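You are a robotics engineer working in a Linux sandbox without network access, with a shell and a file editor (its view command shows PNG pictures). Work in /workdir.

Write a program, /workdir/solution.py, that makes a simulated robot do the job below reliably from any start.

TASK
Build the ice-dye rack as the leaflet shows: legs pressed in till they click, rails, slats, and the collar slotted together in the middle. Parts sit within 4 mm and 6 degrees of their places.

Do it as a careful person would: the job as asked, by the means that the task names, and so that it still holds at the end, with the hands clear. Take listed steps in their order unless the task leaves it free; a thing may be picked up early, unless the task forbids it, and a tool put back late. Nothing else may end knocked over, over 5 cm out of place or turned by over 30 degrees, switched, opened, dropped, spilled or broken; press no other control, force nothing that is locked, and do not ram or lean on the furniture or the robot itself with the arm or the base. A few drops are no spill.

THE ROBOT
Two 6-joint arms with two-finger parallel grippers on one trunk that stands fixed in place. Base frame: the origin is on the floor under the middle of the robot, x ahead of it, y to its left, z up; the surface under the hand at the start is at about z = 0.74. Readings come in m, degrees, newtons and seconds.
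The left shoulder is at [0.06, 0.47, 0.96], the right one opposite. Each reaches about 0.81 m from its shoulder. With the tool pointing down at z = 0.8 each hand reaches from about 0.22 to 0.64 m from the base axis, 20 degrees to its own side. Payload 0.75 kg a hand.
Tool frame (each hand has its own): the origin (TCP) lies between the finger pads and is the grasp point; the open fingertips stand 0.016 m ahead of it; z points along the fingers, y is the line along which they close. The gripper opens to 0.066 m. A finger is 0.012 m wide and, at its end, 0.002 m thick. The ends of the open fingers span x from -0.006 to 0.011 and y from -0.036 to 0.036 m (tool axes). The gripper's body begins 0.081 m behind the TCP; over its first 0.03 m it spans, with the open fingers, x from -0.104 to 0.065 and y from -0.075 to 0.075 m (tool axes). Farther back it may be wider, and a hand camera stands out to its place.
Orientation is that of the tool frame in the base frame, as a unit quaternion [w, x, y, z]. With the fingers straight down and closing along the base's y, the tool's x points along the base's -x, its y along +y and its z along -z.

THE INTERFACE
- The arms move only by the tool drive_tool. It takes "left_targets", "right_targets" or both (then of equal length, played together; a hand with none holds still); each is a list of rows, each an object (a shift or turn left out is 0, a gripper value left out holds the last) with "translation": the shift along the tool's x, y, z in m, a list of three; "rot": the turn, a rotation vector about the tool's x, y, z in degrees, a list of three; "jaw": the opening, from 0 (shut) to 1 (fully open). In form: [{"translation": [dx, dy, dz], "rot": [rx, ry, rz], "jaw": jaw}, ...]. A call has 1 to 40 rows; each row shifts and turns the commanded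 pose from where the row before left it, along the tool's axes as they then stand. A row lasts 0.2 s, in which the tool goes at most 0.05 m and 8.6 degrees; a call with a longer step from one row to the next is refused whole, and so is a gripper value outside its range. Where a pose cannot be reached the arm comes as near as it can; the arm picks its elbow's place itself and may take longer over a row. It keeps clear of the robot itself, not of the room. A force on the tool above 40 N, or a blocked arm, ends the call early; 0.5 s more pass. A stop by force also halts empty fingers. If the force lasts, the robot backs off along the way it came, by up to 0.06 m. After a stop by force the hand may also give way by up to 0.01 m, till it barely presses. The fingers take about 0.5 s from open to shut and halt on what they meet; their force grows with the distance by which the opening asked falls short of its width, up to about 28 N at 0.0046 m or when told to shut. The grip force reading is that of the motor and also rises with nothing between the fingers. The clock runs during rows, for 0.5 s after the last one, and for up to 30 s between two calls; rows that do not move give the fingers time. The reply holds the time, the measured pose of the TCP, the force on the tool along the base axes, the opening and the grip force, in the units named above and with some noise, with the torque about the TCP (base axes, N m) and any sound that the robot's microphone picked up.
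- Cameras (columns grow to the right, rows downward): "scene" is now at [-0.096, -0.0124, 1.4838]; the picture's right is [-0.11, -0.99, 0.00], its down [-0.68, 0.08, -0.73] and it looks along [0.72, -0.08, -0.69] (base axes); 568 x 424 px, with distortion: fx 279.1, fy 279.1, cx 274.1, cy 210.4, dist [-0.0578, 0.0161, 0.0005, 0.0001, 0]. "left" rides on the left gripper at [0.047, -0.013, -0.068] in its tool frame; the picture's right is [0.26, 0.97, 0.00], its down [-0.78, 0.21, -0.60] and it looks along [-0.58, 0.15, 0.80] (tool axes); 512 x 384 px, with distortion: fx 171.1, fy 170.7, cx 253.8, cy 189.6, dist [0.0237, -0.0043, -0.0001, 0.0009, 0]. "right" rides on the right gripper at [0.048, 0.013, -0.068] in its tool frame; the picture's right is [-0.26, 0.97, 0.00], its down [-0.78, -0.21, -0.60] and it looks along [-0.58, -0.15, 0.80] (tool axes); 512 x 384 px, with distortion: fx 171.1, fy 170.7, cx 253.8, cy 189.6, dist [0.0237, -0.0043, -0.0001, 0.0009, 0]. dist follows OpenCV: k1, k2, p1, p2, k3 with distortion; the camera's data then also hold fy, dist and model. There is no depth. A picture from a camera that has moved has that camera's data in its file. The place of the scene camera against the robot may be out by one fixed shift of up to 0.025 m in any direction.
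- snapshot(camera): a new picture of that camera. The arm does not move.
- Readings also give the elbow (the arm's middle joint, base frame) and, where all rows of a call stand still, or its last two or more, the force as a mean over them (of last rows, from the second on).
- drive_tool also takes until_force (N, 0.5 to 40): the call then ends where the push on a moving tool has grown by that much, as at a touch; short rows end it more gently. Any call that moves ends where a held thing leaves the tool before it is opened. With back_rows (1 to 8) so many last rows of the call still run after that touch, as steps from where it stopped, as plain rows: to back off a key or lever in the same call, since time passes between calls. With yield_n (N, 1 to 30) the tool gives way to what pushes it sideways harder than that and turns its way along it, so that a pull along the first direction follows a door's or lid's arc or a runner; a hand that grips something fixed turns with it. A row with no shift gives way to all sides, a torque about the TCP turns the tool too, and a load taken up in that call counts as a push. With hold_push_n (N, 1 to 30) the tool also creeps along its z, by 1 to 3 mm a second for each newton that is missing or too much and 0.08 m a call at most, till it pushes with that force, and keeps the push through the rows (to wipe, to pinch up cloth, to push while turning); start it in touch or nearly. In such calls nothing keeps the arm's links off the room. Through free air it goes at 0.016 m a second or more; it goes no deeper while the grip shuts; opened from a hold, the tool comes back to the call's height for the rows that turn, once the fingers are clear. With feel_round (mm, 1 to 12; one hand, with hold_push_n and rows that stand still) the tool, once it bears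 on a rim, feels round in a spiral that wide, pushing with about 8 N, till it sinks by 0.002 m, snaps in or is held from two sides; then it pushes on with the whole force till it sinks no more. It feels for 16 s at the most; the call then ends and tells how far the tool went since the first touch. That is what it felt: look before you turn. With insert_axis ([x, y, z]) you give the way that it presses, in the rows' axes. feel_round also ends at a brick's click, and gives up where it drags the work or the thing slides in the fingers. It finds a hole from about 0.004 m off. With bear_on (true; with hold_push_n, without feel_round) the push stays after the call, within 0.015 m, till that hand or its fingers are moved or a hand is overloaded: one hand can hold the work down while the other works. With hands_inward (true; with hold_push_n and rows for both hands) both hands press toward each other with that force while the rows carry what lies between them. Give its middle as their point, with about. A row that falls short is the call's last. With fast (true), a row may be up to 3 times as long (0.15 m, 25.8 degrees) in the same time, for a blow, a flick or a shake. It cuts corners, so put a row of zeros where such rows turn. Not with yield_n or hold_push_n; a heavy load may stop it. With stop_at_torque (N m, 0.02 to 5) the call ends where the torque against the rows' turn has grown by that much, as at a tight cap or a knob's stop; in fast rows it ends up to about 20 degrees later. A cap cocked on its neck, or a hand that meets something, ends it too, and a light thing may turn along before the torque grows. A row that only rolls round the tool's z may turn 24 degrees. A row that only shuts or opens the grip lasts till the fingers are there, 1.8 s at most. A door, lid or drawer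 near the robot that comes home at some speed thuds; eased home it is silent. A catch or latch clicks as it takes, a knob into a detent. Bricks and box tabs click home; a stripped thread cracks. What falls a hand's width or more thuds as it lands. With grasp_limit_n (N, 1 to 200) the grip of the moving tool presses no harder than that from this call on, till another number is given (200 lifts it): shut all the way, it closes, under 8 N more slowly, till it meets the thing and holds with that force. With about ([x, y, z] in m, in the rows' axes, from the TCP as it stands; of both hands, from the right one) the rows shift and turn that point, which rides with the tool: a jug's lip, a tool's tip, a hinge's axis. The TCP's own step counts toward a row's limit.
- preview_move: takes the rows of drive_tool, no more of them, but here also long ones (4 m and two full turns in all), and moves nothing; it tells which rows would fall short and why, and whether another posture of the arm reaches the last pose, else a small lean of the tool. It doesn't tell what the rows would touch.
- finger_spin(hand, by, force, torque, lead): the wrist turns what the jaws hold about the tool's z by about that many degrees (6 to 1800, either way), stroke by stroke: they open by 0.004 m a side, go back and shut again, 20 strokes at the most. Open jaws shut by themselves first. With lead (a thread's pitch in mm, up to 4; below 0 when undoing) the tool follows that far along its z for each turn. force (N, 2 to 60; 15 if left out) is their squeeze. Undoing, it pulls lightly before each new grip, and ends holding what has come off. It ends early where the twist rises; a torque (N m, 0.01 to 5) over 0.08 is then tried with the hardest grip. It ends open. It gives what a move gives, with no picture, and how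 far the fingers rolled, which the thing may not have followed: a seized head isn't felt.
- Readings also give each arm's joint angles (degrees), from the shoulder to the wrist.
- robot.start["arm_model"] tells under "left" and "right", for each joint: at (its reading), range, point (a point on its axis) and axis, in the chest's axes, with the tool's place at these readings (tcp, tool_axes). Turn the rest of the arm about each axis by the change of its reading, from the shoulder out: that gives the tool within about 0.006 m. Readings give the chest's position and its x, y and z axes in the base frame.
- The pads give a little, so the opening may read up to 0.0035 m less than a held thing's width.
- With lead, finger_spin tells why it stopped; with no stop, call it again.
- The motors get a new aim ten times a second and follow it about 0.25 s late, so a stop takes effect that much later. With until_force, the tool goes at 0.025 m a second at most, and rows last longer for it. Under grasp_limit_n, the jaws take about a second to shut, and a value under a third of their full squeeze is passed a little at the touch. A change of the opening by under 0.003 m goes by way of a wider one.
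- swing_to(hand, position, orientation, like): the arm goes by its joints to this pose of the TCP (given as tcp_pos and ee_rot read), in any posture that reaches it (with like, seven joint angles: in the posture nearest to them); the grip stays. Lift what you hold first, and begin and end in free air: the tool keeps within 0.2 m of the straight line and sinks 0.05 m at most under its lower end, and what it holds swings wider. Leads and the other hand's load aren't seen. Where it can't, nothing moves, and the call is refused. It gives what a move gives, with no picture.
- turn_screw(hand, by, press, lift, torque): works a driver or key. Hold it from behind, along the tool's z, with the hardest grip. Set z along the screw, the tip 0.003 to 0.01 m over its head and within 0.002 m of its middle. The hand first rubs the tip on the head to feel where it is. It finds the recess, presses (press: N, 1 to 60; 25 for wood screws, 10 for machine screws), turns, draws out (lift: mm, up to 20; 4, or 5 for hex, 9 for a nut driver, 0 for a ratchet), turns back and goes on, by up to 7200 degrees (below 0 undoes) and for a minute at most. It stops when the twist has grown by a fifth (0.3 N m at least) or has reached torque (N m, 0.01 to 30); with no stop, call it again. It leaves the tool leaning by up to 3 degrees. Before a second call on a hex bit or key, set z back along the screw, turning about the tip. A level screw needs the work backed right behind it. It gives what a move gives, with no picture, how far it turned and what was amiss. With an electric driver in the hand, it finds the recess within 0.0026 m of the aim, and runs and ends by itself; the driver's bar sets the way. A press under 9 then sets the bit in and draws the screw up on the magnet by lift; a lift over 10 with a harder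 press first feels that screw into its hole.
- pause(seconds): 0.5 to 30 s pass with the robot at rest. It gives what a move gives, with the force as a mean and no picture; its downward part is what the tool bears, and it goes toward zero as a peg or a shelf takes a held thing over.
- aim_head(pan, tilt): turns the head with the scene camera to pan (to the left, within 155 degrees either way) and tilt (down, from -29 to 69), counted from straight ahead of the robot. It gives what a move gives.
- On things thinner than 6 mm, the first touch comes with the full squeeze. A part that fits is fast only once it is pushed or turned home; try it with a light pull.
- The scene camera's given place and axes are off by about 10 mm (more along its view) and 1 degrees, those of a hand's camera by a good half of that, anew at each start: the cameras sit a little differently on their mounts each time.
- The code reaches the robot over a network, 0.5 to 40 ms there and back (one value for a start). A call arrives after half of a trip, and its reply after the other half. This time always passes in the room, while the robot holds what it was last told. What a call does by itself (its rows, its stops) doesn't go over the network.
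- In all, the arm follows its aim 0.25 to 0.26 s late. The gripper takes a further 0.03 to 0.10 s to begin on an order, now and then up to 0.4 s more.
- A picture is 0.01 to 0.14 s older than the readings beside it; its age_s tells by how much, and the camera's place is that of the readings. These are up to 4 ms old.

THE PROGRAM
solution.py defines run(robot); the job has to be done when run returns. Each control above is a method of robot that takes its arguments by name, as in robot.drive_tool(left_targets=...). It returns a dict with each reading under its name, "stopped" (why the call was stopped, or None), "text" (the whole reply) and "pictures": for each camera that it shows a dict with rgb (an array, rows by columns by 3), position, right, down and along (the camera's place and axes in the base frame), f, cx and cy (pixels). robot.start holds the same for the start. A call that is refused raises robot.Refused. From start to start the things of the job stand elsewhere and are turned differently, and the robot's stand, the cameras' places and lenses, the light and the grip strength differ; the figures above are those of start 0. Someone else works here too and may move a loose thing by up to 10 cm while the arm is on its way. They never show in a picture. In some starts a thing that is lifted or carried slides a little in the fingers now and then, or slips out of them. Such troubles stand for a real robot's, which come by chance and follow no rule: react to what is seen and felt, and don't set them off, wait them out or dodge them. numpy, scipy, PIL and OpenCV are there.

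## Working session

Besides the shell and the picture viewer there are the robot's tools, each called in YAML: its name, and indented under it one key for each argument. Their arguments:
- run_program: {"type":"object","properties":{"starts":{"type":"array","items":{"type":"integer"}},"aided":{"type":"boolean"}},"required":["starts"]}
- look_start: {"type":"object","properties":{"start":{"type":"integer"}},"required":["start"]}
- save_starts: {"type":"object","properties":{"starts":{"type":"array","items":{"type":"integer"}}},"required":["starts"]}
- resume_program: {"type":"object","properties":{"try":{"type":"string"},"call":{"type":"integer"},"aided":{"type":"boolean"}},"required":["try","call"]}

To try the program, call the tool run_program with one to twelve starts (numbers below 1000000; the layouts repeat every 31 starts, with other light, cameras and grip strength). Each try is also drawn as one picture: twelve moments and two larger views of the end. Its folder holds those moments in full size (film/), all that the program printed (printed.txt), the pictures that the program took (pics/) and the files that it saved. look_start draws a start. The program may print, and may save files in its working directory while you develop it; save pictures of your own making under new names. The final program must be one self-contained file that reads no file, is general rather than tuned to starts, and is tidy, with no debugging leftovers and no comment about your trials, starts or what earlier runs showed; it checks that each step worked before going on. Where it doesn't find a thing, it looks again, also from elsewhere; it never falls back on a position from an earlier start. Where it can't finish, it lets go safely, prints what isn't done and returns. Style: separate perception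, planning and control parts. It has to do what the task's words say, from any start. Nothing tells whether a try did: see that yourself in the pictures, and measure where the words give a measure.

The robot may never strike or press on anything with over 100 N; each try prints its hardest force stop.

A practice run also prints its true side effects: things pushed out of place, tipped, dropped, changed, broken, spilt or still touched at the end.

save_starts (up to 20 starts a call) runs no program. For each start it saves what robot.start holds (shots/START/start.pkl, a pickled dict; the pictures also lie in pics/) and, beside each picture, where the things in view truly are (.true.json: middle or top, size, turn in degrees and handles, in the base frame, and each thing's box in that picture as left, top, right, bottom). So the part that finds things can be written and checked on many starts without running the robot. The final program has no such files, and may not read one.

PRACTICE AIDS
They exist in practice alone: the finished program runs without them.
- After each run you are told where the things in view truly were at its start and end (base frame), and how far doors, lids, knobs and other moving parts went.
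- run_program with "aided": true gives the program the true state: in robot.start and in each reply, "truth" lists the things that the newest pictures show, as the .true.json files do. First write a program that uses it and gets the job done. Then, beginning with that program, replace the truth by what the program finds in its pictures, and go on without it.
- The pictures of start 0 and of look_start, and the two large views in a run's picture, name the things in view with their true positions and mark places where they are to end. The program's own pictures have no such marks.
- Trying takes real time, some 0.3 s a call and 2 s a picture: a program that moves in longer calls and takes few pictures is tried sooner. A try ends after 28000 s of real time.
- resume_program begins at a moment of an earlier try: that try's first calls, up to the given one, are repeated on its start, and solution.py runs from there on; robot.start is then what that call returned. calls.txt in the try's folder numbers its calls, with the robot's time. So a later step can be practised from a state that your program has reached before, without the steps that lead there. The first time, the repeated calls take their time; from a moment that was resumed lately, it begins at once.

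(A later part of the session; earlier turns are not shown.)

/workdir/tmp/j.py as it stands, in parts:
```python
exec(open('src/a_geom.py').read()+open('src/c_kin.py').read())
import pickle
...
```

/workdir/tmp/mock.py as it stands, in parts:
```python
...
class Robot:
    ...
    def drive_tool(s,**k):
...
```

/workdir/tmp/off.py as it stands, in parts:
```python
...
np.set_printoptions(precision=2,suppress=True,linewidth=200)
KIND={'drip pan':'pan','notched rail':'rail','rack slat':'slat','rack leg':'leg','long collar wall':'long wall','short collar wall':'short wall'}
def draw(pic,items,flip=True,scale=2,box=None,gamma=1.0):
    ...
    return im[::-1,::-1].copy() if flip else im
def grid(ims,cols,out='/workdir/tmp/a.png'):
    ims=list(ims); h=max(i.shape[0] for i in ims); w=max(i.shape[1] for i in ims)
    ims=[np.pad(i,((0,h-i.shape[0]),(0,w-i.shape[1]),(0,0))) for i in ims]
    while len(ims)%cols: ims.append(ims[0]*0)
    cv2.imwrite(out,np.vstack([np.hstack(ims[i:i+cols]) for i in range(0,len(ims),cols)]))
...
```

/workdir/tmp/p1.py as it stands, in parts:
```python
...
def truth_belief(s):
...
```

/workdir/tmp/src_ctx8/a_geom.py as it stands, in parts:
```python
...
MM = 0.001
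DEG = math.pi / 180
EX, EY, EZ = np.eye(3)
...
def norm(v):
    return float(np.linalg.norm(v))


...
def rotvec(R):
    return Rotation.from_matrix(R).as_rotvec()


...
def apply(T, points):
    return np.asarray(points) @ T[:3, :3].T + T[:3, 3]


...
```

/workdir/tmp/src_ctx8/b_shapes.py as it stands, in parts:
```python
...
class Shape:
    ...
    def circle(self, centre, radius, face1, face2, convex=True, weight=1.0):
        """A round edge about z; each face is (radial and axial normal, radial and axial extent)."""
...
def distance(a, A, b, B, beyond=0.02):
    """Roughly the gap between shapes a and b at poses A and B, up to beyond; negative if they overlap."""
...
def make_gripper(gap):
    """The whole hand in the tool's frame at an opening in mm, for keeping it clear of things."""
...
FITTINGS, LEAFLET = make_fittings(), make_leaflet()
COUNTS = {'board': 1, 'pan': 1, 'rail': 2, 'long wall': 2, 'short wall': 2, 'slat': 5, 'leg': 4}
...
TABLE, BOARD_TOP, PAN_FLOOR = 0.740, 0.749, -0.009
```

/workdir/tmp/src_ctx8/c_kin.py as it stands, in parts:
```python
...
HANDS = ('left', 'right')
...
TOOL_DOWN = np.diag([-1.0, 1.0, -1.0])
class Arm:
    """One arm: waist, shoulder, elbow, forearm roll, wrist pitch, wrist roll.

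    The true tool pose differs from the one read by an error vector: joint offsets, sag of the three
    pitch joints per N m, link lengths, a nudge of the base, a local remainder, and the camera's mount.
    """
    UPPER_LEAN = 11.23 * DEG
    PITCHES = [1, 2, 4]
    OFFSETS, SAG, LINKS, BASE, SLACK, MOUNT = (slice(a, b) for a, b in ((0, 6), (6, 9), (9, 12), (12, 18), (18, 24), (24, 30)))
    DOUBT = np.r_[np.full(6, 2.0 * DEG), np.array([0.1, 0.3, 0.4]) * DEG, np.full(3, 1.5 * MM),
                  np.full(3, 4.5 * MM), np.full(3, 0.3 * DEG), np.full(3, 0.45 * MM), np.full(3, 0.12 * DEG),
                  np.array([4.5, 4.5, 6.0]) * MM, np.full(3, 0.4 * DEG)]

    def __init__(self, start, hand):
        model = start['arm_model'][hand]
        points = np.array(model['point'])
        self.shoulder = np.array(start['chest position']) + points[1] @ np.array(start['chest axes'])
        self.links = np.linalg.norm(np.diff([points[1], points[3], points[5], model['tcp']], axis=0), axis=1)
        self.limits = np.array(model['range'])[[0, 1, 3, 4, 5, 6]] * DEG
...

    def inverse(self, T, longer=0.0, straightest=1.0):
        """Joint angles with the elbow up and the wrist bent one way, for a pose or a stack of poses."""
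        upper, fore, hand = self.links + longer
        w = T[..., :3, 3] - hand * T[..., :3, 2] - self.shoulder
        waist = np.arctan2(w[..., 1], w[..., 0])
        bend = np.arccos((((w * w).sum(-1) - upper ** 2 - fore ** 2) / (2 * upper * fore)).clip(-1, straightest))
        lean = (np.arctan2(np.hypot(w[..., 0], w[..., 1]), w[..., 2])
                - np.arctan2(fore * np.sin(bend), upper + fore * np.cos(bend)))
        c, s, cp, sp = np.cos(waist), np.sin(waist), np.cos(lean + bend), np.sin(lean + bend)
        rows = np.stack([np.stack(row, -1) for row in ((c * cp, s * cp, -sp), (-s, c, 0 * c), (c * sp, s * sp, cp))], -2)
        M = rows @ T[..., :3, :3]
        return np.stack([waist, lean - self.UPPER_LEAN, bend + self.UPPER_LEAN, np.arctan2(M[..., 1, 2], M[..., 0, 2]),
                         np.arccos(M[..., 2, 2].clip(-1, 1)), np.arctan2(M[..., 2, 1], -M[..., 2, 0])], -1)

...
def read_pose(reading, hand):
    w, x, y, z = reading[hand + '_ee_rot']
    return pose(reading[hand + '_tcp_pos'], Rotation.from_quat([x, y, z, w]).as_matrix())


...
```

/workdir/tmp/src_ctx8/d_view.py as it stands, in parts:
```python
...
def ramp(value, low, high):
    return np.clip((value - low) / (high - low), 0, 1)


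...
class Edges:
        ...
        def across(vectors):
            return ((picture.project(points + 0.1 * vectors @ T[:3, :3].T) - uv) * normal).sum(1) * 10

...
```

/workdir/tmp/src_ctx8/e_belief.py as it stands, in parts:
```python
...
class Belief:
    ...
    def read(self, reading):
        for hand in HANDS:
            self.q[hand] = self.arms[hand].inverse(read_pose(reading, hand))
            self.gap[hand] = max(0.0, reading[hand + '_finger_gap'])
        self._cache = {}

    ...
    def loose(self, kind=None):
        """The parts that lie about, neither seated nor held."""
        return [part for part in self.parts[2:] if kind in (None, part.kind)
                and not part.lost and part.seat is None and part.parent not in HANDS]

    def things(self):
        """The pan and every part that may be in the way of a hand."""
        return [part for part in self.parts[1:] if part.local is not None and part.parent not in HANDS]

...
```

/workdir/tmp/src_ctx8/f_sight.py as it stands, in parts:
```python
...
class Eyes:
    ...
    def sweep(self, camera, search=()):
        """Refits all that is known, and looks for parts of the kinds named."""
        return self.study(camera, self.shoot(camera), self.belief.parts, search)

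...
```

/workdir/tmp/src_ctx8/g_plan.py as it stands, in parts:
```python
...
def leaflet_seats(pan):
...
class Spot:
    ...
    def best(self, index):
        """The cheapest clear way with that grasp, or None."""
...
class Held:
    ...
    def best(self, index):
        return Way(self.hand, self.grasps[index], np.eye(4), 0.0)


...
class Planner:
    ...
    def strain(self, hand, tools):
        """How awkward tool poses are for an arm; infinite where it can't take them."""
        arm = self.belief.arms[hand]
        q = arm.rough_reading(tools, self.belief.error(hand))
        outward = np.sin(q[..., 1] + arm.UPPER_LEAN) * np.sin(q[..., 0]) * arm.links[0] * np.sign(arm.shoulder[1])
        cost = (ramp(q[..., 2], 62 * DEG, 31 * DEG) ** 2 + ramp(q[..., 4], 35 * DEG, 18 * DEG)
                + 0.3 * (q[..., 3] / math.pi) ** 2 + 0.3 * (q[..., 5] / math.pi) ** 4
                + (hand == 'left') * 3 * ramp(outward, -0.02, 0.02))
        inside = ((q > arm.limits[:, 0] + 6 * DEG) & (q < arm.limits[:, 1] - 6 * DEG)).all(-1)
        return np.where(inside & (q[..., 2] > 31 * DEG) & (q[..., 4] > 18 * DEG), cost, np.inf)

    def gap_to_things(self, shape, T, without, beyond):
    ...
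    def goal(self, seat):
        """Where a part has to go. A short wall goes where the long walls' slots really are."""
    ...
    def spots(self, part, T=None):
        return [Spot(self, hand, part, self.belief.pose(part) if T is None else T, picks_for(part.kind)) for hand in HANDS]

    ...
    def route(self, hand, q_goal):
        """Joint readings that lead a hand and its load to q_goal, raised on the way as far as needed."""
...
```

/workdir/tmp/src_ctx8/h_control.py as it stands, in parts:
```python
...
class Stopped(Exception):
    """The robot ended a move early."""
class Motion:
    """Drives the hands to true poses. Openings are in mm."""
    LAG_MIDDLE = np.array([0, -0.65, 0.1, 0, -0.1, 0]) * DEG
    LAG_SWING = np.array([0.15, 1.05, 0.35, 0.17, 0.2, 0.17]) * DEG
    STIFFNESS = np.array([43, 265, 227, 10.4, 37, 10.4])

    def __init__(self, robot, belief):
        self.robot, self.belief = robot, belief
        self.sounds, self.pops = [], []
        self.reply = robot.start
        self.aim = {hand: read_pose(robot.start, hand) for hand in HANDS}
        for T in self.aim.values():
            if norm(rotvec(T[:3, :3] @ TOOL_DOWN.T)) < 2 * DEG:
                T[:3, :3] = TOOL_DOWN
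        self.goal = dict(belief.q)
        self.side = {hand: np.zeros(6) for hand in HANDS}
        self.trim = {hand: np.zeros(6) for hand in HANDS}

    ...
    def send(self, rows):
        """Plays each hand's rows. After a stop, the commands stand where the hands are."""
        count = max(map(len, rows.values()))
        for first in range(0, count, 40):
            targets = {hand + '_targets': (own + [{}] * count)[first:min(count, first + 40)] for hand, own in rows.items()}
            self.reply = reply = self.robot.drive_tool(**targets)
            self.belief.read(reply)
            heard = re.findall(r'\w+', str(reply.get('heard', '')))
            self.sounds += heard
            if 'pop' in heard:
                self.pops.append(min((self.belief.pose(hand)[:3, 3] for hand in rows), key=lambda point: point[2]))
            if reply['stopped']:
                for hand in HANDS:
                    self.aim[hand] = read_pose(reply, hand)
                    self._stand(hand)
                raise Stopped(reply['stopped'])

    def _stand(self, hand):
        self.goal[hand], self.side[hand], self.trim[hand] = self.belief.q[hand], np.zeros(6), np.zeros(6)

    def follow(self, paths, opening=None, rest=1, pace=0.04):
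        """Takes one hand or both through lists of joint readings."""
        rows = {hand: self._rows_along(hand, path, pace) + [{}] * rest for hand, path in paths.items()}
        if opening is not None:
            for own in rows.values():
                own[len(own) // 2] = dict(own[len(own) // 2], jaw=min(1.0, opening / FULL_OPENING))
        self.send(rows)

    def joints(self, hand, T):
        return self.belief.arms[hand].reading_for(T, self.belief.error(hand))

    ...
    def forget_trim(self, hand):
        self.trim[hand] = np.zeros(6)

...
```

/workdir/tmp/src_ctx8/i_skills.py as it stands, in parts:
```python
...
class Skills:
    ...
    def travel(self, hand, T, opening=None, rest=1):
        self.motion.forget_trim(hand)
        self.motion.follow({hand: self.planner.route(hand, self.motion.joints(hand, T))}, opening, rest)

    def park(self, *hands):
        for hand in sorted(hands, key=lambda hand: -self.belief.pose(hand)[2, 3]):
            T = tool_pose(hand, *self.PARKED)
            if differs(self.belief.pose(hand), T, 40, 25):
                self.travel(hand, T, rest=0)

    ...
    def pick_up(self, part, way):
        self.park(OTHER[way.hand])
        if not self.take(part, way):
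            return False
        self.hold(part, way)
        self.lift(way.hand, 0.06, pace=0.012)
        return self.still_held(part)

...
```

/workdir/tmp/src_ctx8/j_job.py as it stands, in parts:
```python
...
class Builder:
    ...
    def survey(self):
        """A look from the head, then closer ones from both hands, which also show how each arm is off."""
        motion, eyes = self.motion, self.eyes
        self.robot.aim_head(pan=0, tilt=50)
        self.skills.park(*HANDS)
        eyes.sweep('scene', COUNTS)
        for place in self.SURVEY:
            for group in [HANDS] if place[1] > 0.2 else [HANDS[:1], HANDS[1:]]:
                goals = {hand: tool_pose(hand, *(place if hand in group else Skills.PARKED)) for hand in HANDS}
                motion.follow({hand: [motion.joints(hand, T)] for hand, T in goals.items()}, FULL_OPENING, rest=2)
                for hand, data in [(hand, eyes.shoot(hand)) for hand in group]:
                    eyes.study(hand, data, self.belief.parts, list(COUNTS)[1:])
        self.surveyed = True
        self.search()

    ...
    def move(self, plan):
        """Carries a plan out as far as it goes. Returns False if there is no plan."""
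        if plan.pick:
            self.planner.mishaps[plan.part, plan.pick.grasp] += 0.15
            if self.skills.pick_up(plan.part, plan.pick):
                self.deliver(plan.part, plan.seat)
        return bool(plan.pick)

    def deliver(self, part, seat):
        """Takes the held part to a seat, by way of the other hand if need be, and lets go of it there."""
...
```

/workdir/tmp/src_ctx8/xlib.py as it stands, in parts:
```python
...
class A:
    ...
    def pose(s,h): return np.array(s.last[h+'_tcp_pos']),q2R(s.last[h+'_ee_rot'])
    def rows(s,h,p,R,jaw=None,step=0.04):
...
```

```bash
cd /workdir; python3 - <<'EOF'
import re
def sub(f,a,b):
    s=open(f).read(); assert s.count(a)==1,(f,a,s.count(a)); open(f,'w').write(s.replace(a,b))
f='src/h_control.py'
sub(f,"LAG_MIDDLE = np.array([0, -0.65, 0.1, 0, -0.1, 0]) * DEG","LAG_MIDDLE = np.array([0, -1.05, -0.4, 0, 0.05, 0]) * DEG")
sub(f,'''        for T in self.aim.values():
            if norm(rotvec(T[:3, :3] @ TOOL_DOWN.T)) < 2 * DEG:
                T[:3, :3] = TOOL_DOWN
''','''        self.adrift = set(HANDS)
''')
sub(f,'''        """Plays each hand's rows. After a stop, the commands stand where the hands are."""
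        count = max(map(len, rows.values()))
        for first in range(0, count, 40):
            targets = {hand + '_targets': (own + [{}] * count)[first:min(count, first + 40)] for hand, own in rows.items()}
            self.reply = reply = self.robot.drive_tool(**targets)
            self.belief.read(reply)
            heard = re.findall(r'\\w+', str(reply.get('heard', '')))
            self.sounds += heard
            if 'pop' in heard:
                self.pops.append(min((self.belief.pose(hand)[:3, 3] for hand in rows), key=lambda point: point[2]))
            if reply['stopped']:
                for hand in HANDS:
                    self.aim[hand] = read_pose(reply, hand)
                    self._stand(hand)
                raise Stopped(reply['stopped'])
''','''        """Plays each hand's rows."""
        count = max(map(len, rows.values()))
        for first in range(0, count, 40):
            targets = {hand + '_targets': (own + [{}] * count)[first:min(count, first + 40)] for hand, own in rows.items()}
            self._heed(self.robot.drive_tool(**targets), rows)

    def _heed(self, reply, hands):
        """Takes in the reply to a move. After one that ended early, the commands stand about where the hands are."""
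        self.reply = reply
        self.belief.read(reply)
        heard = re.findall(r'\\w+', str(reply.get('heard', '')))
        self.sounds += heard
        if 'pop' in heard:
            self.pops.append(min((self.belief.pose(hand)[:3, 3] for hand in hands), key=lambda point: point[2]))
        trouble = reply['stopped'] or next((key for key in reply if 'out of reach' in key), None)
        if trouble:
            for hand in HANDS if reply['stopped'] else hands:
                self.aim[hand] = read_pose(reply, hand)
                self.adrift.add(hand)
                self._stand(hand)
            raise Stopped(trouble)

    def anchor(self, hand):
        """Rows are steps from a commanded pose that is never told. Where it is in doubt, a swing in free air sets it anew."""
        if hand in self.adrift or np.abs(self.goal[hand] - self.belief.q[hand]).max() > 3 * DEG:
            x, y, z, w = Rotation.from_matrix(self.aim[hand][:3, :3]).as_quat().tolist()
            with contextlib.suppress(self.robot.Refused):
                self._heed(self.robot.swing_to(hand=hand, position=self.aim[hand][:3, 3].tolist(), orientation=[w, x, y, z],
                                               like=list(self.reply[hand + '_joint angles'])), [hand])
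                self.adrift.discard(hand)
''')
f='src/i_skills.py'
sub(f,'''        self.motion.forget_trim(hand)
        self.motion.follow({hand: self.planner.route(hand, self.motion.joints(hand, T))}, opening, rest)
''','''        self.motion.anchor(hand)
        self.motion.forget_trim(hand)
        self.motion.follow({hand: self.planner.route(hand, self.motion.joints(hand, T))}, opening, rest)
        self.motion.anchor(hand)
''')
f='src/j_job.py'
sub(f,'''        self.skills.park(*HANDS)
        eyes.sweep('scene', COUNTS)
''','''        for hand in HANDS:
            motion.anchor(hand)
        self.skills.park(*HANDS)
        eyes.sweep('scene', COUNTS)
''')
sub(f,'''        """Carries a plan out as far as it goes. Returns False if there is no plan."""
        if plan.pick:
            self.planner.mishaps[plan.part, plan.pick.grasp] += 0.15
            if self.skills.pick_up(plan.part, plan.pick):
                self.deliver(plan.part, plan.seat)
''','''        """Carries a plan out as far as it goes; next time, other grasps are preferred. Returns False if there is no plan."""
        if plan.pick:
            self.planner.mishaps[plan.part, plan.pick.grasp] += 0.3
            if self.skills.pick_up(plan.part, plan.pick):
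                self.deliver(plan.part, plan.seat)
''')
f='src/c_kin.py'
sub(f,'''    def inverse(self, T, longer''','''    def body_gap(self, q):
        """The gap between the hand and the robot's platform or the arm's own foot, for a stack of joint readings."""
        def outside(across, up):
            return np.hypot(across.clip(0), up.clip(0)) + np.maximum(across, up).clip(None, 0)

        flat = q.reshape(-1, 6)
        upper = Rotation.from_euler('ZY', flat[:, :2] + (0, self.UPPER_LEAN)).as_matrix()
        fore = Rotation.from_euler('ZY', np.c_[flat[:, 0], flat[:, 1] + flat[:, 2]]).as_matrix()
        tool = fore @ Rotation.from_euler('ZYZ', flat[:, 3:]).as_matrix()
        wrist = self.links[0] * upper[..., 2] + self.links[1] * fore[..., 2]
        x, y, z = (wrist[..., None] + tool @ (self.HAND_BALLS[:, :3] + EZ * self.links[2]).T).transpose(1, 0, 2)
        gaps = np.minimum(outside(x - 0.096, z + 0.142), outside(np.hypot(x, y) - 0.09, z + 0.082)) - self.HAND_BALLS[:, 3]
        return gaps.min(1).reshape(q.shape[:-1])

    def inverse(self, T, longer''')
sub(f,'''    PITCHES = [1, 2, 4]
''','''    PITCHES = [1, 2, 4]
    HAND_BALLS = np.array([(2, 32, -17, 47), (2, -32, -17, 47), (0, 48, -85, 54), (0, -48, -85, 54),
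                           (-63, 0, -109, 63), (35, 0, -78, 48), (0, 0, -178, 60)]) * MM
''')
f='src/g_plan.py'
sub(f,'''        return np.where(inside & (q[..., 2] > 31 * DEG) & (q[..., 4] > 18 * DEG), cost, np.inf)
''','''        gap = arm.body_gap(q)
        possible = inside & (q[..., 2] > 31 * DEG) & (q[..., 4] > 18 * DEG) & (gap > 4 * MM)
        return np.where(possible, cost + 1.5 * ramp(gap, 25 * MM, 4 * MM), np.inf)
''')
EOF
cat tmp/p1.py; cat tmp/p1.out | cut -c1-200 | head -60; cat tmp/mock.py | head -80
```

```text
# offline planner run on true layouts
exec(open('/workdir/tmp/off.py').read())
np.set_printoptions(precision=0,suppress=True)
def truth_belief(s):
    start=pickle.load(open(f'/workdir/shots/{s}/start.pkl','rb')); b=Belief(start)
    rows=open('/workdir/tmp/table.txt').read().split('== start ')[s+1].split('\n')[1:]
    import re
    slats=[]
    for r in rows:
        m=re.match(r'\s+(.*?)\s+\[(.*?)\] yaw\s+(\S+) tilt\s+(\S+)',r)
        if not m or m[1] not in KIND: continue
        kind=KIND[m[1]]; c=np.array(eval(m[2])); yaw=float(m[3])*DEG; tilt=float(m[4])
        R=rot(EZ*(yaw+(kind=='slat' or (kind=='leg' and tilt>45))*math.pi/2))
        if kind=='leg' and tilt>45: R=R@QUARTER_Y
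        elif tilt>45 and kind!='slat': R=R@QUARTER_X
        p=next(p for p in b.of_kind(kind) if p.lost); b.put(p,pose(c,R),np.zeros((6,6))); p.lost=False; p.sightings=3
        if kind=='slat' and abs(abs(yaw/DEG)-90)<0.6: slats.append(c)
    xs=[round(c[0]-0.057,3) for c in slats]; bx=min((0.45,0.5,0.55),key=lambda v:-sum(abs(x-v)<0.0015 for x in xs))
    ys=[c[1] for c in slats if abs(c[0]-0.057-bx)<0.0015]
    by=max((-0.135,-0.085,-0.035,0.015,0.065),key=lambda v:sum(any(abs(y-v-0.19-0.045*k)<0.0015 for k in range(5)) for y in ys))
    b.put(b.board,pose((bx,by,BOARD_TOP)),np.zeros((6,6))); b.board.lost=False
    return b
def lean(w): G=w.grasp.T; return math.degrees(math.asin(np.clip(cross(w.grasp.approach,G[:3,2])@G[:3,1],-1,1)))
def show(p,k): return '%s%s%s%.1f'%(k[:2]+('~' if p.pick.grasp.start is not p.pick.grasp.T else '^' if len(p.pick.grasp.slacks)==1 else ''),p.pick.hand[0],'>H' if p.taker else '>R' if p.seat.base is None else ':',p.cost)
if __name__=='__main__' and sys.argv[0].endswith('p1.py'):
  for s in map(int,sys.argv[1:]):
    b=truth_belief(s); pl=Planner(b); seats=leaflet_seats(b.pan); t=time.time(); out=[]
    T=pl.pan_place(seats); now=b.pose(b.pan); block=pl.in_the_way(T) if T is not now else []
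    out.append('board%s pan%s move%s'%(b.pose(b.board)[:2,3]*1000,now[:2,3]*1000,(T-now)[:2,3]*1000)); t1=time.time()-t
    for p in block:
        keep=[np.vstack([apply(X,b.pan.shape.corners) for X in (now,T)])]
        plan=pl.aside(p,pl.spots(p,b.pose(p)),b.pose(p)[:2,3],keep)
        if plan.pick: out.append('A'+show(plan,p.kind)); b.shift(p,plan.seat.T)
        else: out.append('A-FAIL-'+p.kind)
    if T is not now:
        plan=pl.direct(b.pan,pl.spots(b.pan,now),Seat('pan',T)); out.append('drag%.1f'%plan.cost); b.shift(b.pan,T)
    for step in range(2,7):
        open_=[x for x in seats if x.step==step]
        for _ in range(12):
            if not open_: break
            loose=b.loose(open_[0].kind)
            if not loose: out.append('NOPART'); break
            mid=np.mean([b.pose(p)[:3,3] for p in loose],0)
            seat=max(open_,key=lambda x:norm(pl.goal(x)[:3,3]-mid))
            plan=pl.choose(loose,seat); p=plan.part; src={p:pl.spots(p) for p in loose}
            if not plan.pick: out.append('FAIL-%s%s'%(seat.kind,[(b.pose(p)[:2,3]*1000,[np.isfinite(x.bounds).sum() for x in src[p]]) for p in loose])); open_.remove(seat); continue
            out.append(show(plan,p.kind)); b.shift(p,pl.goal(plan.seat))
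            if plan.seat is seat: p.seat=seat; open_.remove(seat)
    print(s,' '.join(out),'| %.0f+%.0fs'%(t1,time.time()-t-t1),flush=True)
0 board[500.  15.] pan[485. -26.] move[0. 0.] lel:0.8 lel:0.1 ler:0.3 ler:0.0 ral:1.7 ral:0.2 sll>H3.2 sll:0.2 sll:0.9 sll:1.4 sll:3.2 lor:1.0 lor:0.1 shr:0.1 FAIL-short wall[(array([ 708., -293.]), [
1 board[ 500. -135.] pan[ 527. -135.] move[-60.   0.] Aler>R0.2 drag1.4 ler:0.0 ler:0.3 ler:0.0 ler:0.1 rar:0.3 ral:0.8 sll>H3.2 sll>H3.3 sll>H3.4 sll>H3.7 sll:2.6 lor:0.1 lor:0.0 shr:0.1 shr:0.0 | 0+
2 board[500.  65.] pan[469.  48.] move[0. 0.] ler:0.3 ler:0.0 FAIL-leg[(array([664., -68.]), [np.int64(0), np.int64(0)]), (array([ 709., -244.]), [np.int64(0), np.int64(3)])] FAIL-leg[(array([664., -6
3 board[450. -35.] pan[477. -35.] move[-100.    0.] Alor>R1.2 Aler>R0.5 drag1.4 ler:0.1 ler:0.4 ler:0.0 FAIL-leg[(array([ 716., -285.]), [np.int64(0), np.int64(4)])] ral:0.4 ral:0.2 sll>H3.2 sll:1.2 s
4 board[500.  15.] pan[551. -12.] move[-120.   30.] Aler>R0.2 drag1.5 ler:0.3 lel:1.4 ler:0.1 ler:0.0 ral:0.3 ral:0.0 sll:1.5 sll:0.8 sll:0.4 sll:0.4 sll:0.3 lor:0.5 lor:0.2 shr:2.7 shr:0.1 | 0+1s
5 board[450. -35.] pan[464. -46.] move[-60.   0.] Alor>R1.1 drag1.6 lel:0.2 ler:0.4 ler:0.0 FAIL-leg[(array([ 658., -344.]), [np.int64(0), np.int64(8)])] ral:0.9 ral:0.2 sll:1.5 sll:0.9 sll:0.7 sll:0.
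6 board[ 500. -135.] pan[ 528. -135.] move[-80.   0.] drag1.4 ler:0.3 ler:0.0 ler:0.0 ler:0.0 rar:0.5 ral:0.6 sll>H3.2 sll>H3.4 sll>H3.5 sll>R3.1 slr:0.8 FAIL-slat[(array([657., -71.]), [np.int64(0), 
7 board[500.  15.] pan[516.  -4.] move[-80.  15.] Arar>R0.9 drag1.5 ler:0.3 lel:0.8 ler:0.0 ler:0.1 rar:0.1 ral:0.6 sll:1.7 sll:1.0 sll:0.5 sll:0.5 sll:0.3 lor:0.5 lor:0.1 shr:2.1 sh~r:2.1 | 0+1s
8 board[450. -35.] pan[477. -35.] move[-100.   15.] Arar>R1.4 drag1.4 ler:0.1 ler:0.5 ler:0.1 ler>H4.2 rar:0.3 ral:0.1 sll:1.4 sll:0.9 sll:0.4 sll:0.4 sll:0.4 lor:0.1 lor:0.2 shr:0.5 shr:2.1 | 0+2s
9 board[ 450. -135.] pan[ 477. -135.] move[0. 0.] ler:0.3 ler:0.1 ler:0.0 ler:0.0 rar:0.3 rar:0.5 sll>H3.2 sll>H3.5 sll>H3.5 sll>H3.8 sll:2.6 lor:0.1 lor:0.1 shr:0.1 shr:0.0 | 1+3s
10 board[500.  15.] pan[439. -35.] move[0. 0.] ler:0.1 ler:0.0 ler:0.8 lel:0.9 rar:1.4 ral:0.2 sll:0.1 sll:0.5 sll:0.8 sll:1.1 sll:1.5 lor:0.3 lor:0.1 shr:0.0 shr:1.7 | 0+1s
11 board[450. -35.] pan[478. -35.] move[-100.    0.] Aler>R0.6 drag1.4 ler:0.1 ler:0.3 ler:0.0 ler:0.0 ral:0.4 ral:1.2 sll>H3.2 sll:1.2 sll:0.6 sll:0.4 sll:0.4 lor:0.1 lor:0.1 shr:0.4 FAIL-short wall[
12 board[500. -35.] pan[527. -35.] move[-100.    0.] Ashr>R0.6 drag1.5 ler:0.2 ler:0.9 ler:0.0 ler:0.4 ral:0.7 ral:0.2 sll>H3.1 sll:2.1 sll:1.1 sll:0.5 sll:0.4 lor:0.2 lor:0.1 shr:0.6 shr:0.0 | 0+1s
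13 board[450. -85.] pan[ 464. -116.] move[-40.  60.] Aler>R0.4 drag1.6 ler:0.4 ler:0.1 ler:0.1 ler:0.0 rar:0.8 ral:0.2 sll:0.1 sll:0.5 sll:0.7 sll:1.2 sll:2.2 lor:0.2 lor:0.1 shr:0.0 sh^r>H6.5 | 0+1s
14 board[450. -35.] pan[408. -61.] move[0. 0.] ler:0.1 ler:0.3 ler:0.0 ler:0.0 ral:1.0 ral:0.2 sll:0.1 sll:0.6 sll>H3.7 sll:0.8 sll:2.1 lor:0.2 lor:0.2 shr:0.0 sh~r:1.4 | 0+1s
15 board[500. -85.] pan[528. -85.] move[-100.  -15.] Aler>R0.2 drag1.4 ler:0.3 ler:0.1 ler:0.0 ler:0.1 ral:1.4 ral:0.3 slr:1.6 sll>H3.7 sll>H3.9 sll:3.0 sll:0.9 lor:0.4 lor:0.0 shr:0.1 sh~r:1.4 | 0+2s
16 board[500.  15.] pan[527.  15.] move[-100.    0.] Alor>R0.3 drag1.6 ler:0.3 ler>R2.3 lel:0.1 ler:0.0 ler:0.3 ral:0.4 ral:0.0 sll:1.1 sll:0.7 sll:0.4 sll:0.4 sll:0.4 lor:0.4 lor:0.1 shr>H3.5 shr:0.1
17 board[500.  15.] pan[527.  15.] move[-100.    0.] Aral>R1.1 Alor>R0.4 Aler>R0.3 drag1.6 lel:0.9 ler:0.4 ler:0.1 ler:0.0 ral:0.4 ral:1.3 sll:0.8 sll:0.7 sll:0.5 sll:0.7 sll:0.4 lor:0.4 lor:0.2 shr>H
18 board[550. -85.] pan[577. -85.] move[-100.    0.] Aler>R0.5 drag1.5 ler:0.1 ler:0.8 ler:0.0 ler:0.1 ral:3.0 ral:0.4 sll>H3.0 sll>H3.3 sll>H3.6 sll:2.6 sll:1.4 lor:0.0 lor:0.3 shr:0.4 shr:0.0 | 0+2s
19 board[500. -35.] pan[528. -35.] move[-100.    0.] drag1.5 ler:0.2 ler:0.9 ler:0.7 FAIL-leg[(array([ 707., -301.]), [np.int64(0), np.int64(4)])] ral:0.6 ral:0.2 sll>H3.1 sll:1.9 sll:1.1 sll:0.5 sll:
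20 board[450. -35.] pan[436. -68.] move[0. 0.] ler:0.0 ler:0.5 ler:0.0 FAIL-leg[(array([ 663., -360.]), [np.int64(0), np.int64(8)])] rar:1.8 ral:0.2 sll:0.2 sll:0.8 sll:1.2 sll:2.2 sll:3.7 lor:0.7 lor
21 board[ 500. -135.] pan[ 441. -161.] move[0. 0.] ler:0.1 ler:0.1 ler:0.3 ler:0.3 rar:0.6 ral:1.3 sll:0.8 sll:2.1 sll>H3.4 sll>H3.7 sl~l>R5.4 slr:0.4 lor:1.3 lor:0.0 shr:0.0 shr:0.1 | 0+7s
22 board[500.  15.] pan[527.  15.] move[-100.  -15.] Alor>R1.3 drag1.6 ler:0.3 ler:1.4 ler:0.0 ler:0.3 ral:0.4 ral:0.4 sll:1.0 sll:1.2 sll:0.5 sll:0.4 sll:0.3 lor:0.1 lor:0.4 shr:1.6 shr:0.1 | 0+1s
23 board[450.  65.] pan[450.  66.] move[0. 0.] lel:0.1 lel:0.4 ler:0.3 ler:0.0 ral:0.3 ral:1.0 sll:0.4 sll:0.5 sll:0.6 sll:1.0 sll:0.3 lor:1.0 lor:0.5 shr>H3.9 shr:0.8 | 0+2s
24 board[450. -35.] pan[477. -35.] move[-100.    0.] Aral>R0.2 Alor>R0.4 drag1.4 ler:0.1 ler:0.3 ler:0.0 ler:0.1 ral:0.4 ral:0.1 sll>H3.3 sll:1.5 sll:0.6 sll:0.4 sll:0.4 lor:0.0 lor:0.2 shr:0.5 shr:0.
25 board[450. -85.] pan[477. -85.] move[-80.  15.] Aral>R0.2 Aral>R0.1 drag1.4 ler:0.1 ler:0.3 ler:0.0 ler:0.7 ral:0.8 ral:0.2 sll>H3.0 sll>H3.5 sll:1.6 sll:0.7 sll:0.4 lor:0.1 lor:0.1 shr:0.1 sh~r:2.
26 board[450. -35.] pan[478. -35.] move[-100.   15.] Aral>R0.2 Alor>R0.2 Aler>R0.5 Aler>R0.4 drag1.4 ler:0.1 ler:0.5 ler:0.0 ler:0.0 ral:0.3 ral:0.3 sll:1.2 sll:1.0 sll:0.4 sll:0.4 sll:0.3 lor:0.1 lor
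27 board[500. -35.] pan[512. -65.] move[-40.  15.] Aler>R0.6 drag1.7 ler:1.1 ler:0.1 ler:0.3 ler:0.0 rar:1.5 ral:0.3 sll:0.3 sll:0.6 sll:1.2 sll:2.2 sll:3.1 lor:0.4 lor:0.1 shr:0.1 shr:0.9 | 0+1s
28 board[450.  15.] pan[477.  15.] move[-100.  -15.] Aler>R0.2 drag1.5 ler:0.3 ler:0.8 ler:0.0 ler:1.4 ral:0.5 ral:0.0 sll:0.8 sll:0.6 sll:0.4 sll:0.3 sll:0.3 lor:0.0 lor:0.2 shr:1.1 FAIL-short wall[(
29 board[500.  15.] pan[527.  15.] move[-100.    0.] Alor>R0.1 Aler>R0.5 Aler>R0.8 drag1.6 ler:0.3 ler>R2.2 lel:0.1 ler:0.3 ler:0.4 ral:0.4 ral:0.0 sll:1.2 sll:0.7 sll:0.4 sll:0.4 sll:0.3 lor:0.4 lor:
30 board[450. -35.] pan[478. -35.] move[-100.    0.] Aral>R0.3 drag1.4 ler:0.1 ler:0.4 ler:0.0 ler>H4.3 ral:0.4 ral:0.1 sll>H3.0 sll:1.3 sll:0.6 sll:0.4 sll:0.3 lor:0.1 lor:0.1 shr:0.4 shr:0.0 | 0+1s
# kinematic mock of the robot: exercises the job logic only.  usage: mock.py TROUBLE LAYOUT...
import sys; _argv=sys.argv; sys.argv=['x']
exec(open('/workdir/tmp/p1.py').read())
os.makedirs('/workdir/tmp/mockrun',exist_ok=True); os.chdir('/workdir/tmp/mockrun')
TROUBLE=float(_argv[1])
class Refused(Exception): pass
class FakeMatch: good=True; seen=1.0; score=0.9
class FakeView:
    def __init__(s,parts): s.matches={p:FakeMatch() for p in parts if p.local is not None and not p.lost}
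class Robot:
    Refused=Refused
    def __init__(s,layout):
        s.start=pickle.load(open(f'/workdir/shots/{layout}/start.pkl','rb')); s.truth=truth_belief(layout); s.t=0; s.gap={h:0.066 for h in HANDS}
        s.rng=np.random.default_rng(layout); s.hidden=[]; s.first=True; s.snapped=set()
    def aim_head(s,**k): pass
    def snapshot(s,camera): return {'pictures':{camera:{'rgb':np.zeros((4,4,3))}}}
    def drive_tool(s,**k):
        B=Dbg.b; b=B.belief; r={'stopped':None,'text':''}; s.t+=0.5+0.2*max(map(len,k.values())); r['t']=s.t
        for key,rows in k.items():
            assert 1<=len(rows)<=40
            h=key.split('_')[0]
            for row in rows:
                assert norm(row.get('translation',0))<=0.05 and norm(row.get('rot',0))<=8.6
                if 'jaw' in row:
                    assert 0<=row['jaw']<=1
                    s.gap[h]=row['jaw']*0.066
                    if row['jaw']==0 and s.rng.random()>TROUBLE: s.gap[h]=(s.way.grasp.width-1.5)*MM
        held=b.held()
        if held and s.rng.random()<TROUBLE/10:
            s.gap[held.parent]=0; r['stopped']='slip'
            pl=next(B.planner.free_places(held,RESTING[held.kind][s.rng.integers(len(RESTING[held.kind]))],b.pose(held)[:2,3]))[1]
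            s.hidden.append((held.kind,pl.T))
        elif s.rng.random()<TROUBLE/50: r['stopped']='force'
        for h in HANDS:
            T=b.arms[h].forward(B.motion.goal[h]); x,y,z,w=Rotation.from_matrix(T[:3,:3]).as_quat()
            r[h+'_tcp_pos']=T[:3,3]; r[h+'_ee_rot']=[w,x,y,z]; r[h+'_finger_gap']=s.gap[h]; r[h+'_ft_force']=[0,0,0]
        if held and held.kind=='leg' and any(B.planner.off_seat(held,x)[0]<0.003 for x in B.seats[:4]): r['heard']='snap'
        return r
def fake_study(self,camera,data,parts,search=()):
    b,R=self.belief,self.robot
    if R.first:
        R.first=False
        for p,t in zip(b.parts,R.truth.parts):
            if t.local is not None: b.put(p,t.local,spread(1,0.3)); p.lost=False; p.sightings=3
    for kind,T in list(R.hidden):
        if kind in search and R.rng.random()<0.6:
            p=next(p for p in b.of_kind(kind) if p.lost); b.put(p,T,spread(1,0.3)); p.lost=False; p.seat=None; R.hidden=[x for x in R.hidden if x[1] is not T]
    for p in parts[:2]:
        if p.parent is b.pan and p.kind!='leg' and R.rng.random()<TROUBLE: b.shift(p,shifted(b.pose(p),EX*0.005))
    return FakeView(parts)
Eyes.study=fake_study
_mis=Belief.mislay
def mis(self,part):
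    if part.parent not in HANDS: Dbg.b.robot.hidden.append((part.kind,self.pose(part)))
    _mis(self,part)
Belief.mislay=mis
_take=Skills.take
def take(self,part,way): self.motion.robot.way=way; return _take(self,part,way)
Skills.take=take
exec(compile(open('/workdir/src/z_debug.py').read().replace("pickle.dump((state(b)","0 and pickle.dump((state(b)").replace("pickle.dump({k:v","0 and pickle.dump({k:v"),'z_debug','exec'))
for layout in map(int,_argv[2:]):
    Dbg.t=0; CAP=3000; Dbg.f=open(f'debug{layout}.txt','w',buffering=1); t=time.time(); R=Robot(layout); print(layout,end=' ',flush=True); run(R); print('   sim %.0f s, cpu %.0f s'%(R.t,time.time()-t),flush=True)
```

```bash
cd /workdir; cat tmp/off.py | head -20; cat > tmp/top.py <<'EOF'
import sys; _a=sys.argv; sys.argv=['x']
exec(open('/workdir/tmp/p1.py').read())
COL={'pan':(150,150,150),'leg':(0,0,0),'rail':(0,150,0),'slat':(180,180,100),'long wall':(255,0,0),'short wall':(0,120,255)}
def draw(b,S=420,extra=()):
    img=np.full((int(0.68*S),int(1.15*S),3),255,np.uint8)
    px=lambda P:np.round(np.c_[(0.52-P[:,1])*S,(0.86-P[:,0])*S]).astype(np.int32)
    B=b.pose(b.board)
    cv2.polylines(img,[cv2.convexHull(px(apply(B,b.board.shape.corners)))],True,(200,200,200))
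    for h in FITTINGS.hulls+LEAFLET.hulls: cv2.polylines(img,[cv2.convexHull(px(apply(B,h)))],True,(200,100,200))
    for p in b.things():
        for h in p.shape.hulls: cv2.polylines(img,[cv2.convexHull(px(apply(b.pose(p),h)))],True,COL[p.kind])
    for sy in (0.47,-0.47):
        for r in (0.597,0.735): cv2.circle(img,tuple(px(np.array([[0.06,sy]]))[0].tolist()),int(r*S),(220,220,220))
    return img
if __name__=='__main__' and _a[0].endswith('top.py'):
    ims=[]
    for s in map(int,_a[1:]):
        im=draw(truth_belief(s)); cv2.putText(im,str(s),(5,20),0,0.7,(0,0,255),2); ims.append(im)
    while len(ims)%3: ims.append(ims[0]*0+255)
    cv2.imwrite('/workdir/tmp/a.png',np.vstack([np.hstack(ims[i:i+3]) for i in range(0,len(ims),3)]))
EOF
python3 tmp/top.py 0 2 3 5 6 11 13 19 20 26 28 21
```

```text
import os; os.environ['OMP_NUM_THREADS']=os.environ['OPENBLAS_NUM_THREADS']='1'
import resource; resource.setrlimit(resource.RLIMIT_DATA,(1400<<20,1400<<20))
import sys,pickle,json,time,glob
for f in sorted(glob.glob('/workdir/src/[a-w]_*.py')): exec(compile(open(f).read(),f,'exec'))
np.set_printoptions(precision=2,suppress=True,linewidth=200)
KIND={'drip pan':'pan','notched rail':'rail','rack slat':'slat','rack leg':'leg','long collar wall':'long wall','short collar wall':'short wall'}
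def draw(pic,items,flip=True,scale=2,box=None,gamma=1.0):
    im=cv2.resize((255*(pic.rgb/255)**gamma).astype(np.uint8)[:,:,::-1],None,fx=scale,fy=scale,interpolation=cv2.INTER_CUBIC).copy()
    for uv,col in items:
        for u in uv: cv2.circle(im,(int(round((u[0]+0.5)*scale*16-8)),int(round((u[1]+0.5)*scale*16-8))),10,col,-1,cv2.LINE_AA,4)
    if box: im=im[box[1]*scale:box[3]*scale,box[0]*scale:box[2]*scale]
    return im[::-1,::-1].copy() if flip else im
def grid(ims,cols,out='/workdir/tmp/a.png'):
    ims=list(ims); h=max(i.shape[0] for i in ims); w=max(i.shape[1] for i in ims)
    ims=[np.pad(i,((0,h-i.shape[0]),(0,w-i.shape[1]),(0,0))) for i in ims]
    while len(ims)%cols: ims.append(ims[0]*0)
    cv2.imwrite(out,np.vstack([np.hstack(ims[i:i+cols]) for i in range(0,len(ims),cols)]))
def overlay(v,scale=2,box=None,gamma=1.0):
    it=[]
    for p in v.belief.parts:
```

View /workdir/tmp/a.png

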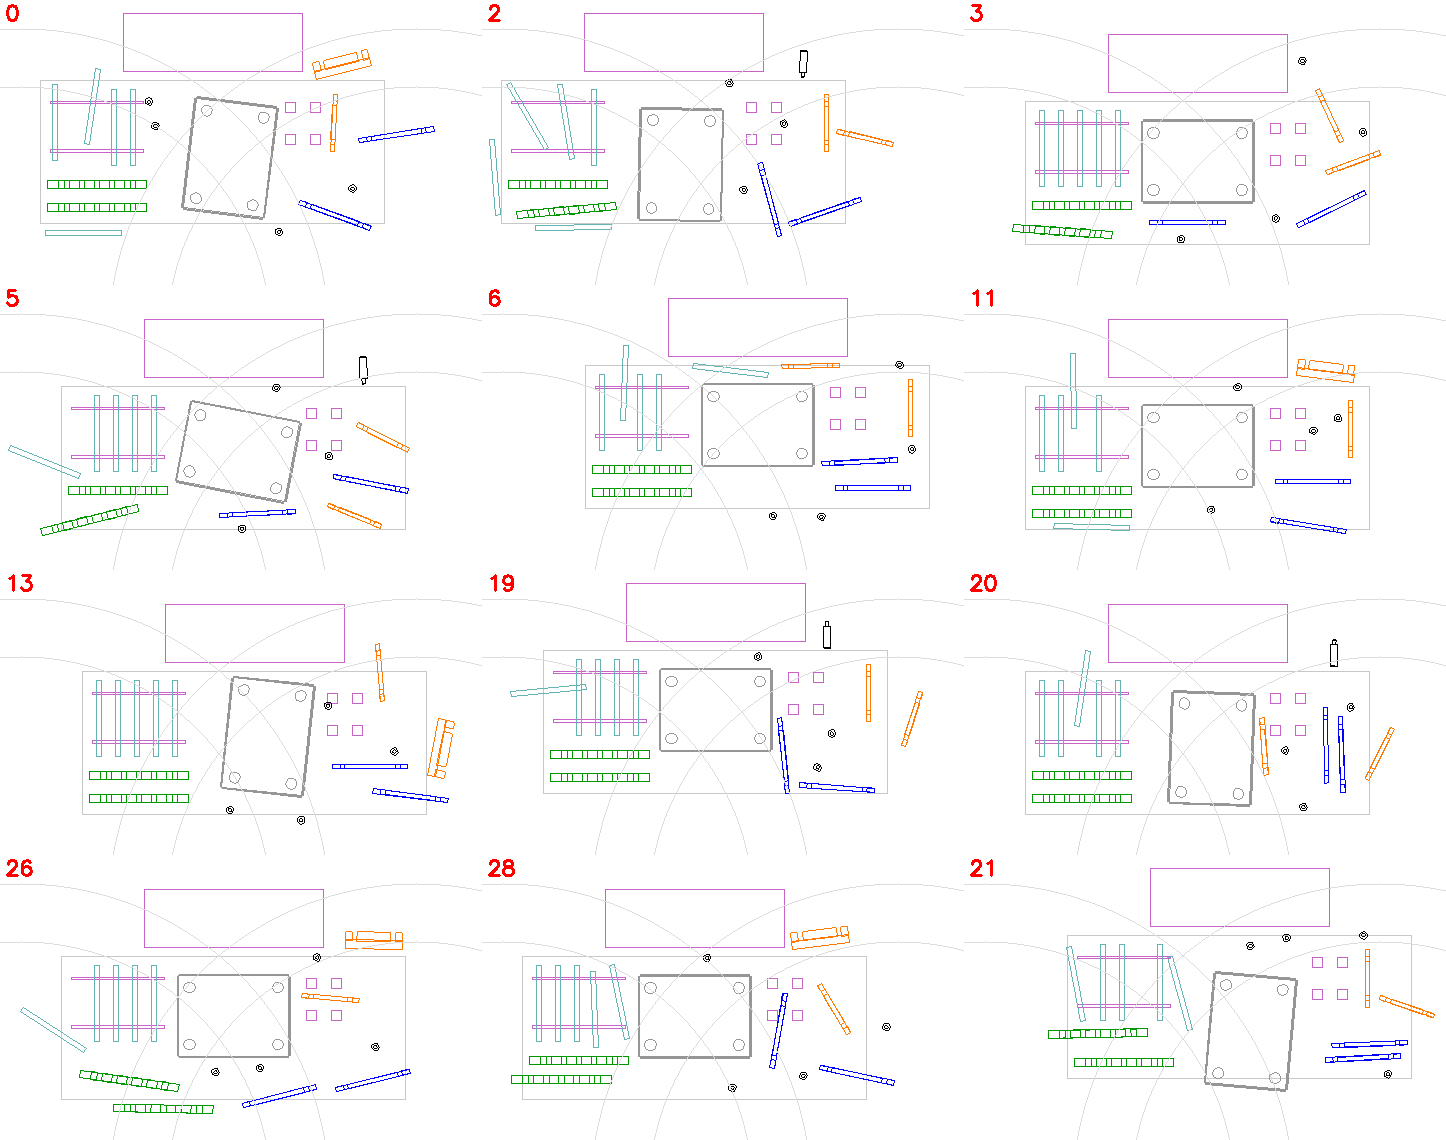

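```bash
cd /workdir; python3 - <<'EOF'
import re
t=open('tmp/table.txt').read().split('== start ')
for s in (0,2,3,5,6,11,13,19,20,26,28):
    for r in t[s+1].split('\n')[1:]:
        m=re.match(r'\s+(.*?)\s+\[(.*?)\] yaw\s+(\S+) tilt\s+(\S+)',r)
        if m and (eval(m[2])[0]>0.655 or (float(m[4])>20 and 'slat' not in m[1])): print(s,r.strip()[:110])
EOF
cat > tmp/q5.py <<'EOF'
import sys; _a=sys.argv; sys.argv=['x']
exec(open('/workdir/tmp/p1.py').read())
np.set_printoptions(precision=2,suppress=True)
for s,kind,xy in eval(_a[1]):
    b=truth_belief(s); pl=Planner(b); seats=leaflet_seats(b.pan)
    p=min(b.loose(kind),key=lambda p:norm(b.pose(p)[:2,3]-xy)); print('==',s,kind,b.pose(p)[:3,3])
    for sp in pl.spots(p):
        for i in np.flatnonzero(np.isfinite(sp.bounds)):
            g=sp.grasps[i]; k=sp.costs[i].argmin(); T=sp.tools[i,k]; w=sp.best(i)
            sh=make_gripper(round(g.width+11)); B=b.pose(b.board)
            gaps={'table':(sh.wire@T[2,:3]).min()+T[2,3]-TABLE,'board':distance(sh,T,b.board.shape,B,0.05),'fit':distance(sh,T,FITTINGS,B,0.05),'leaf':distance(sh,T,LEAFLET,B,0.05)}
            gaps.update({q.kind+str(j):distance(sh,T,q.shape,b.pose(q),0.05) for j,q in enumerate(b.things()) if q is not p})
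            print(sp.hand,g.T[:3,3]*1000,'lean %.0f'%math.degrees(math.acos(-T[2,2])),'cost %.1f'%sp.bounds[i],w and round(w.cost,1),{k:round(v*1000) for k,v in gaps.items() if v<0.012})
EOF
python3 tmp/q5.py "[(3,'leg',(0.716,-0.285)),(5,'leg',(0.658,-0.344)),(19,'leg',(0.707,-0.3)),(2,'leg',(0.664,-0.068)),(2,'leg',(0.709,-0.244)),(0,'short wall',(0.7,-0.29)),(11,'short wall',(0.7,-0.29)),(6,'slat',(0.657,-0.071))]" | cut -c1-150
```

```text
0 short collar wall  [0.708, -0.293, 0.749] yaw   -76 tilt 103 z [0.74, 0.759]
2 rack leg           [0.664, -0.068, 0.781] yaw     9 tilt   0 z [0.749, 0.814]
2 rack leg           [0.709, -0.244, 0.749] yaw    87 tilt  90 z [0.736, 0.761]
3 rack leg           [0.716, -0.285, 0.772] yaw   -81 tilt   0 z [0.74, 0.805]
5 rack leg           [0.658, -0.344, 0.749] yaw    91 tilt  90 z [0.738, 0.759]
6 rack leg           [0.671, -0.473, 0.781] yaw   -42 tilt   0 z [0.749, 0.814]
6 rack slat          [0.657, -0.071, 0.755] yaw   173 tilt   0 z [0.749, 0.761]
6 short collar wall  [0.668, -0.261, 0.769] yaw    91 tilt   0 z [0.749, 0.789]
11 short collar wall  [0.657, -0.34, 0.745] yaw   -97 tilt  90 z [0.74, 0.75]
13 short collar wall  [0.436, -0.529, 0.745] yaw   169 tilt  90 z [0.74, 0.75]
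19 rack leg           [0.707, -0.301, 0.749] yaw   -90 tilt  90 z [0.738, 0.759]
20 rack leg           [0.663, -0.36, 0.749] yaw   -92 tilt  90 z [0.736, 0.761]
26 short collar wall  [0.658, -0.369, 0.745] yaw   -91 tilt  90 z [0.74, 0.75]
28 short collar wall  [0.664, -0.284, 0.745] yaw   -83 tilt  90 z [0.74, 0.75]
== 3 leg [ 0.72 -0.28  0.77]
right [-2.56  0.   13.38] lean 45 cost 0.2 None {'leaf': -20, 'short wall6': 8}
right [-1.07  0.   13.86] lean 30 cost 0.3 None {'leaf': -10}
right [ 4.54  0.   11.86] lean 30 cost 0.5 None {'leaf': -4}
right [ 5.38  0.   10.56] lean 45 cost 0.2 None {'leaf': -21, 'short wall6': 8}
== 5 leg [ 0.66 -0.34  0.75]
right [-10.51   0.   -19.11] lean 15 cost 0.5 0.5 {'table': 2}
right [-10.36   0.   -15.71] lean 30 cost 0.5 0.5 {'table': 3, 'short wall6': 8}
right [-10.51   0.    -7.11] lean 15 cost 0.3 0.3 {'table': 2}
right [-10.36   0.    -3.71] lean 30 cost 0.7 0.7 {'table': 3, 'short wall6': 8}
right [-10.51   0.     4.89] lean 15 cost 0.2 0.2 {'table': 2}
right [-10.36   0.     8.29] lean 30 cost 0.8 0.8 {'table': 3, 'short wall6': 8}
right [-10.51   0.    16.89] lean 15 cost 0.2 0.2 {'table': 2, 'board': 11}
right [-10.36   0.    20.29] lean 30 cost 0.9 0.9 {'table': 3, 'board': 8, 'short wall6': 8}
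== 19 leg [ 0.71 -0.3   0.75]
right [-12.36   0.   -28.82] lean 30 cost 0.1 0.2 {'table': 3, 'board': 1}
right [-12.36   0.   -16.82] lean 30 cost 0.0 0.1 {'table': 3, 'board': 8}
right [-12.36   0.    -4.82] lean 30 cost 0.1 1.1 {'table': 3}
right [-11.88   0.     2.94] lean 45 cost 1.0 1.8 {'table': 3, 'board': 9, 'fit': 3}
== 2 leg [ 0.66 -0.07  0.78]
== 2 leg [ 0.71 -0.24  0.75]
right [-9.06  0.   -0.12] lean 45 cost 0.6 None {'table': 3, 'board': 8, 'fit': 8, 'short wall6': 1, 'leg13': -12}
right [-9.06  0.   11.88] lean 45 cost 0.6 None {'table': 3, 'board': 8, 'fit': 6, 'short wall6': 1, 'leg13': -12}
right [-9.06  0.   23.88] lean 45 cost 0.7 None {'table': 3, 'board': 4, 'fit': 2, 'short wall6': 1, 'leg13': -12}
== 0 short wall [ 0.71 -0.29  0.75]
== 11 short wall [ 0.66 -0.34  0.74]
== 6 slat [ 0.66 -0.07  0.76]
right [-58.27   0.    14.86] lean 41 cost 0.8 None {'table': 6, 'board': -3, 'pan0': -2}
right [-53.69   0.    14.04] lean 33 cost 0.2 None {'table': 6, 'board': -3, 'pan0': -2}
right [-46.27   0.    14.86] lean 41 cost 0.7 None {'table': 6, 'board': -3, 'pan0': -3, 'short wall6': 12}
right [-26.27   0.    14.86] lean 41 cost 0.7 None {'table': 6, 'board': -3, 'pan0': -5, 'short wall6': 12}
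right [29.73  0.   12.86] lean 41 cost 0.7 None {'table': 6, 'board': -3, 'pan0': -4}
right [49.73  0.   12.86] lean 41 cost 0.7 None {'table': 6, 'board': -3, 'pan0': -2}
right [57.56  0.   13.01] lean 33 cost 0.2 None {'table': 6, 'board': -3, 'pan0': -1}
right [61.73  0.   12.86] lean 41 cost 0.8 None {'table': 6, 'board': -3, 'pan0': -1}
```

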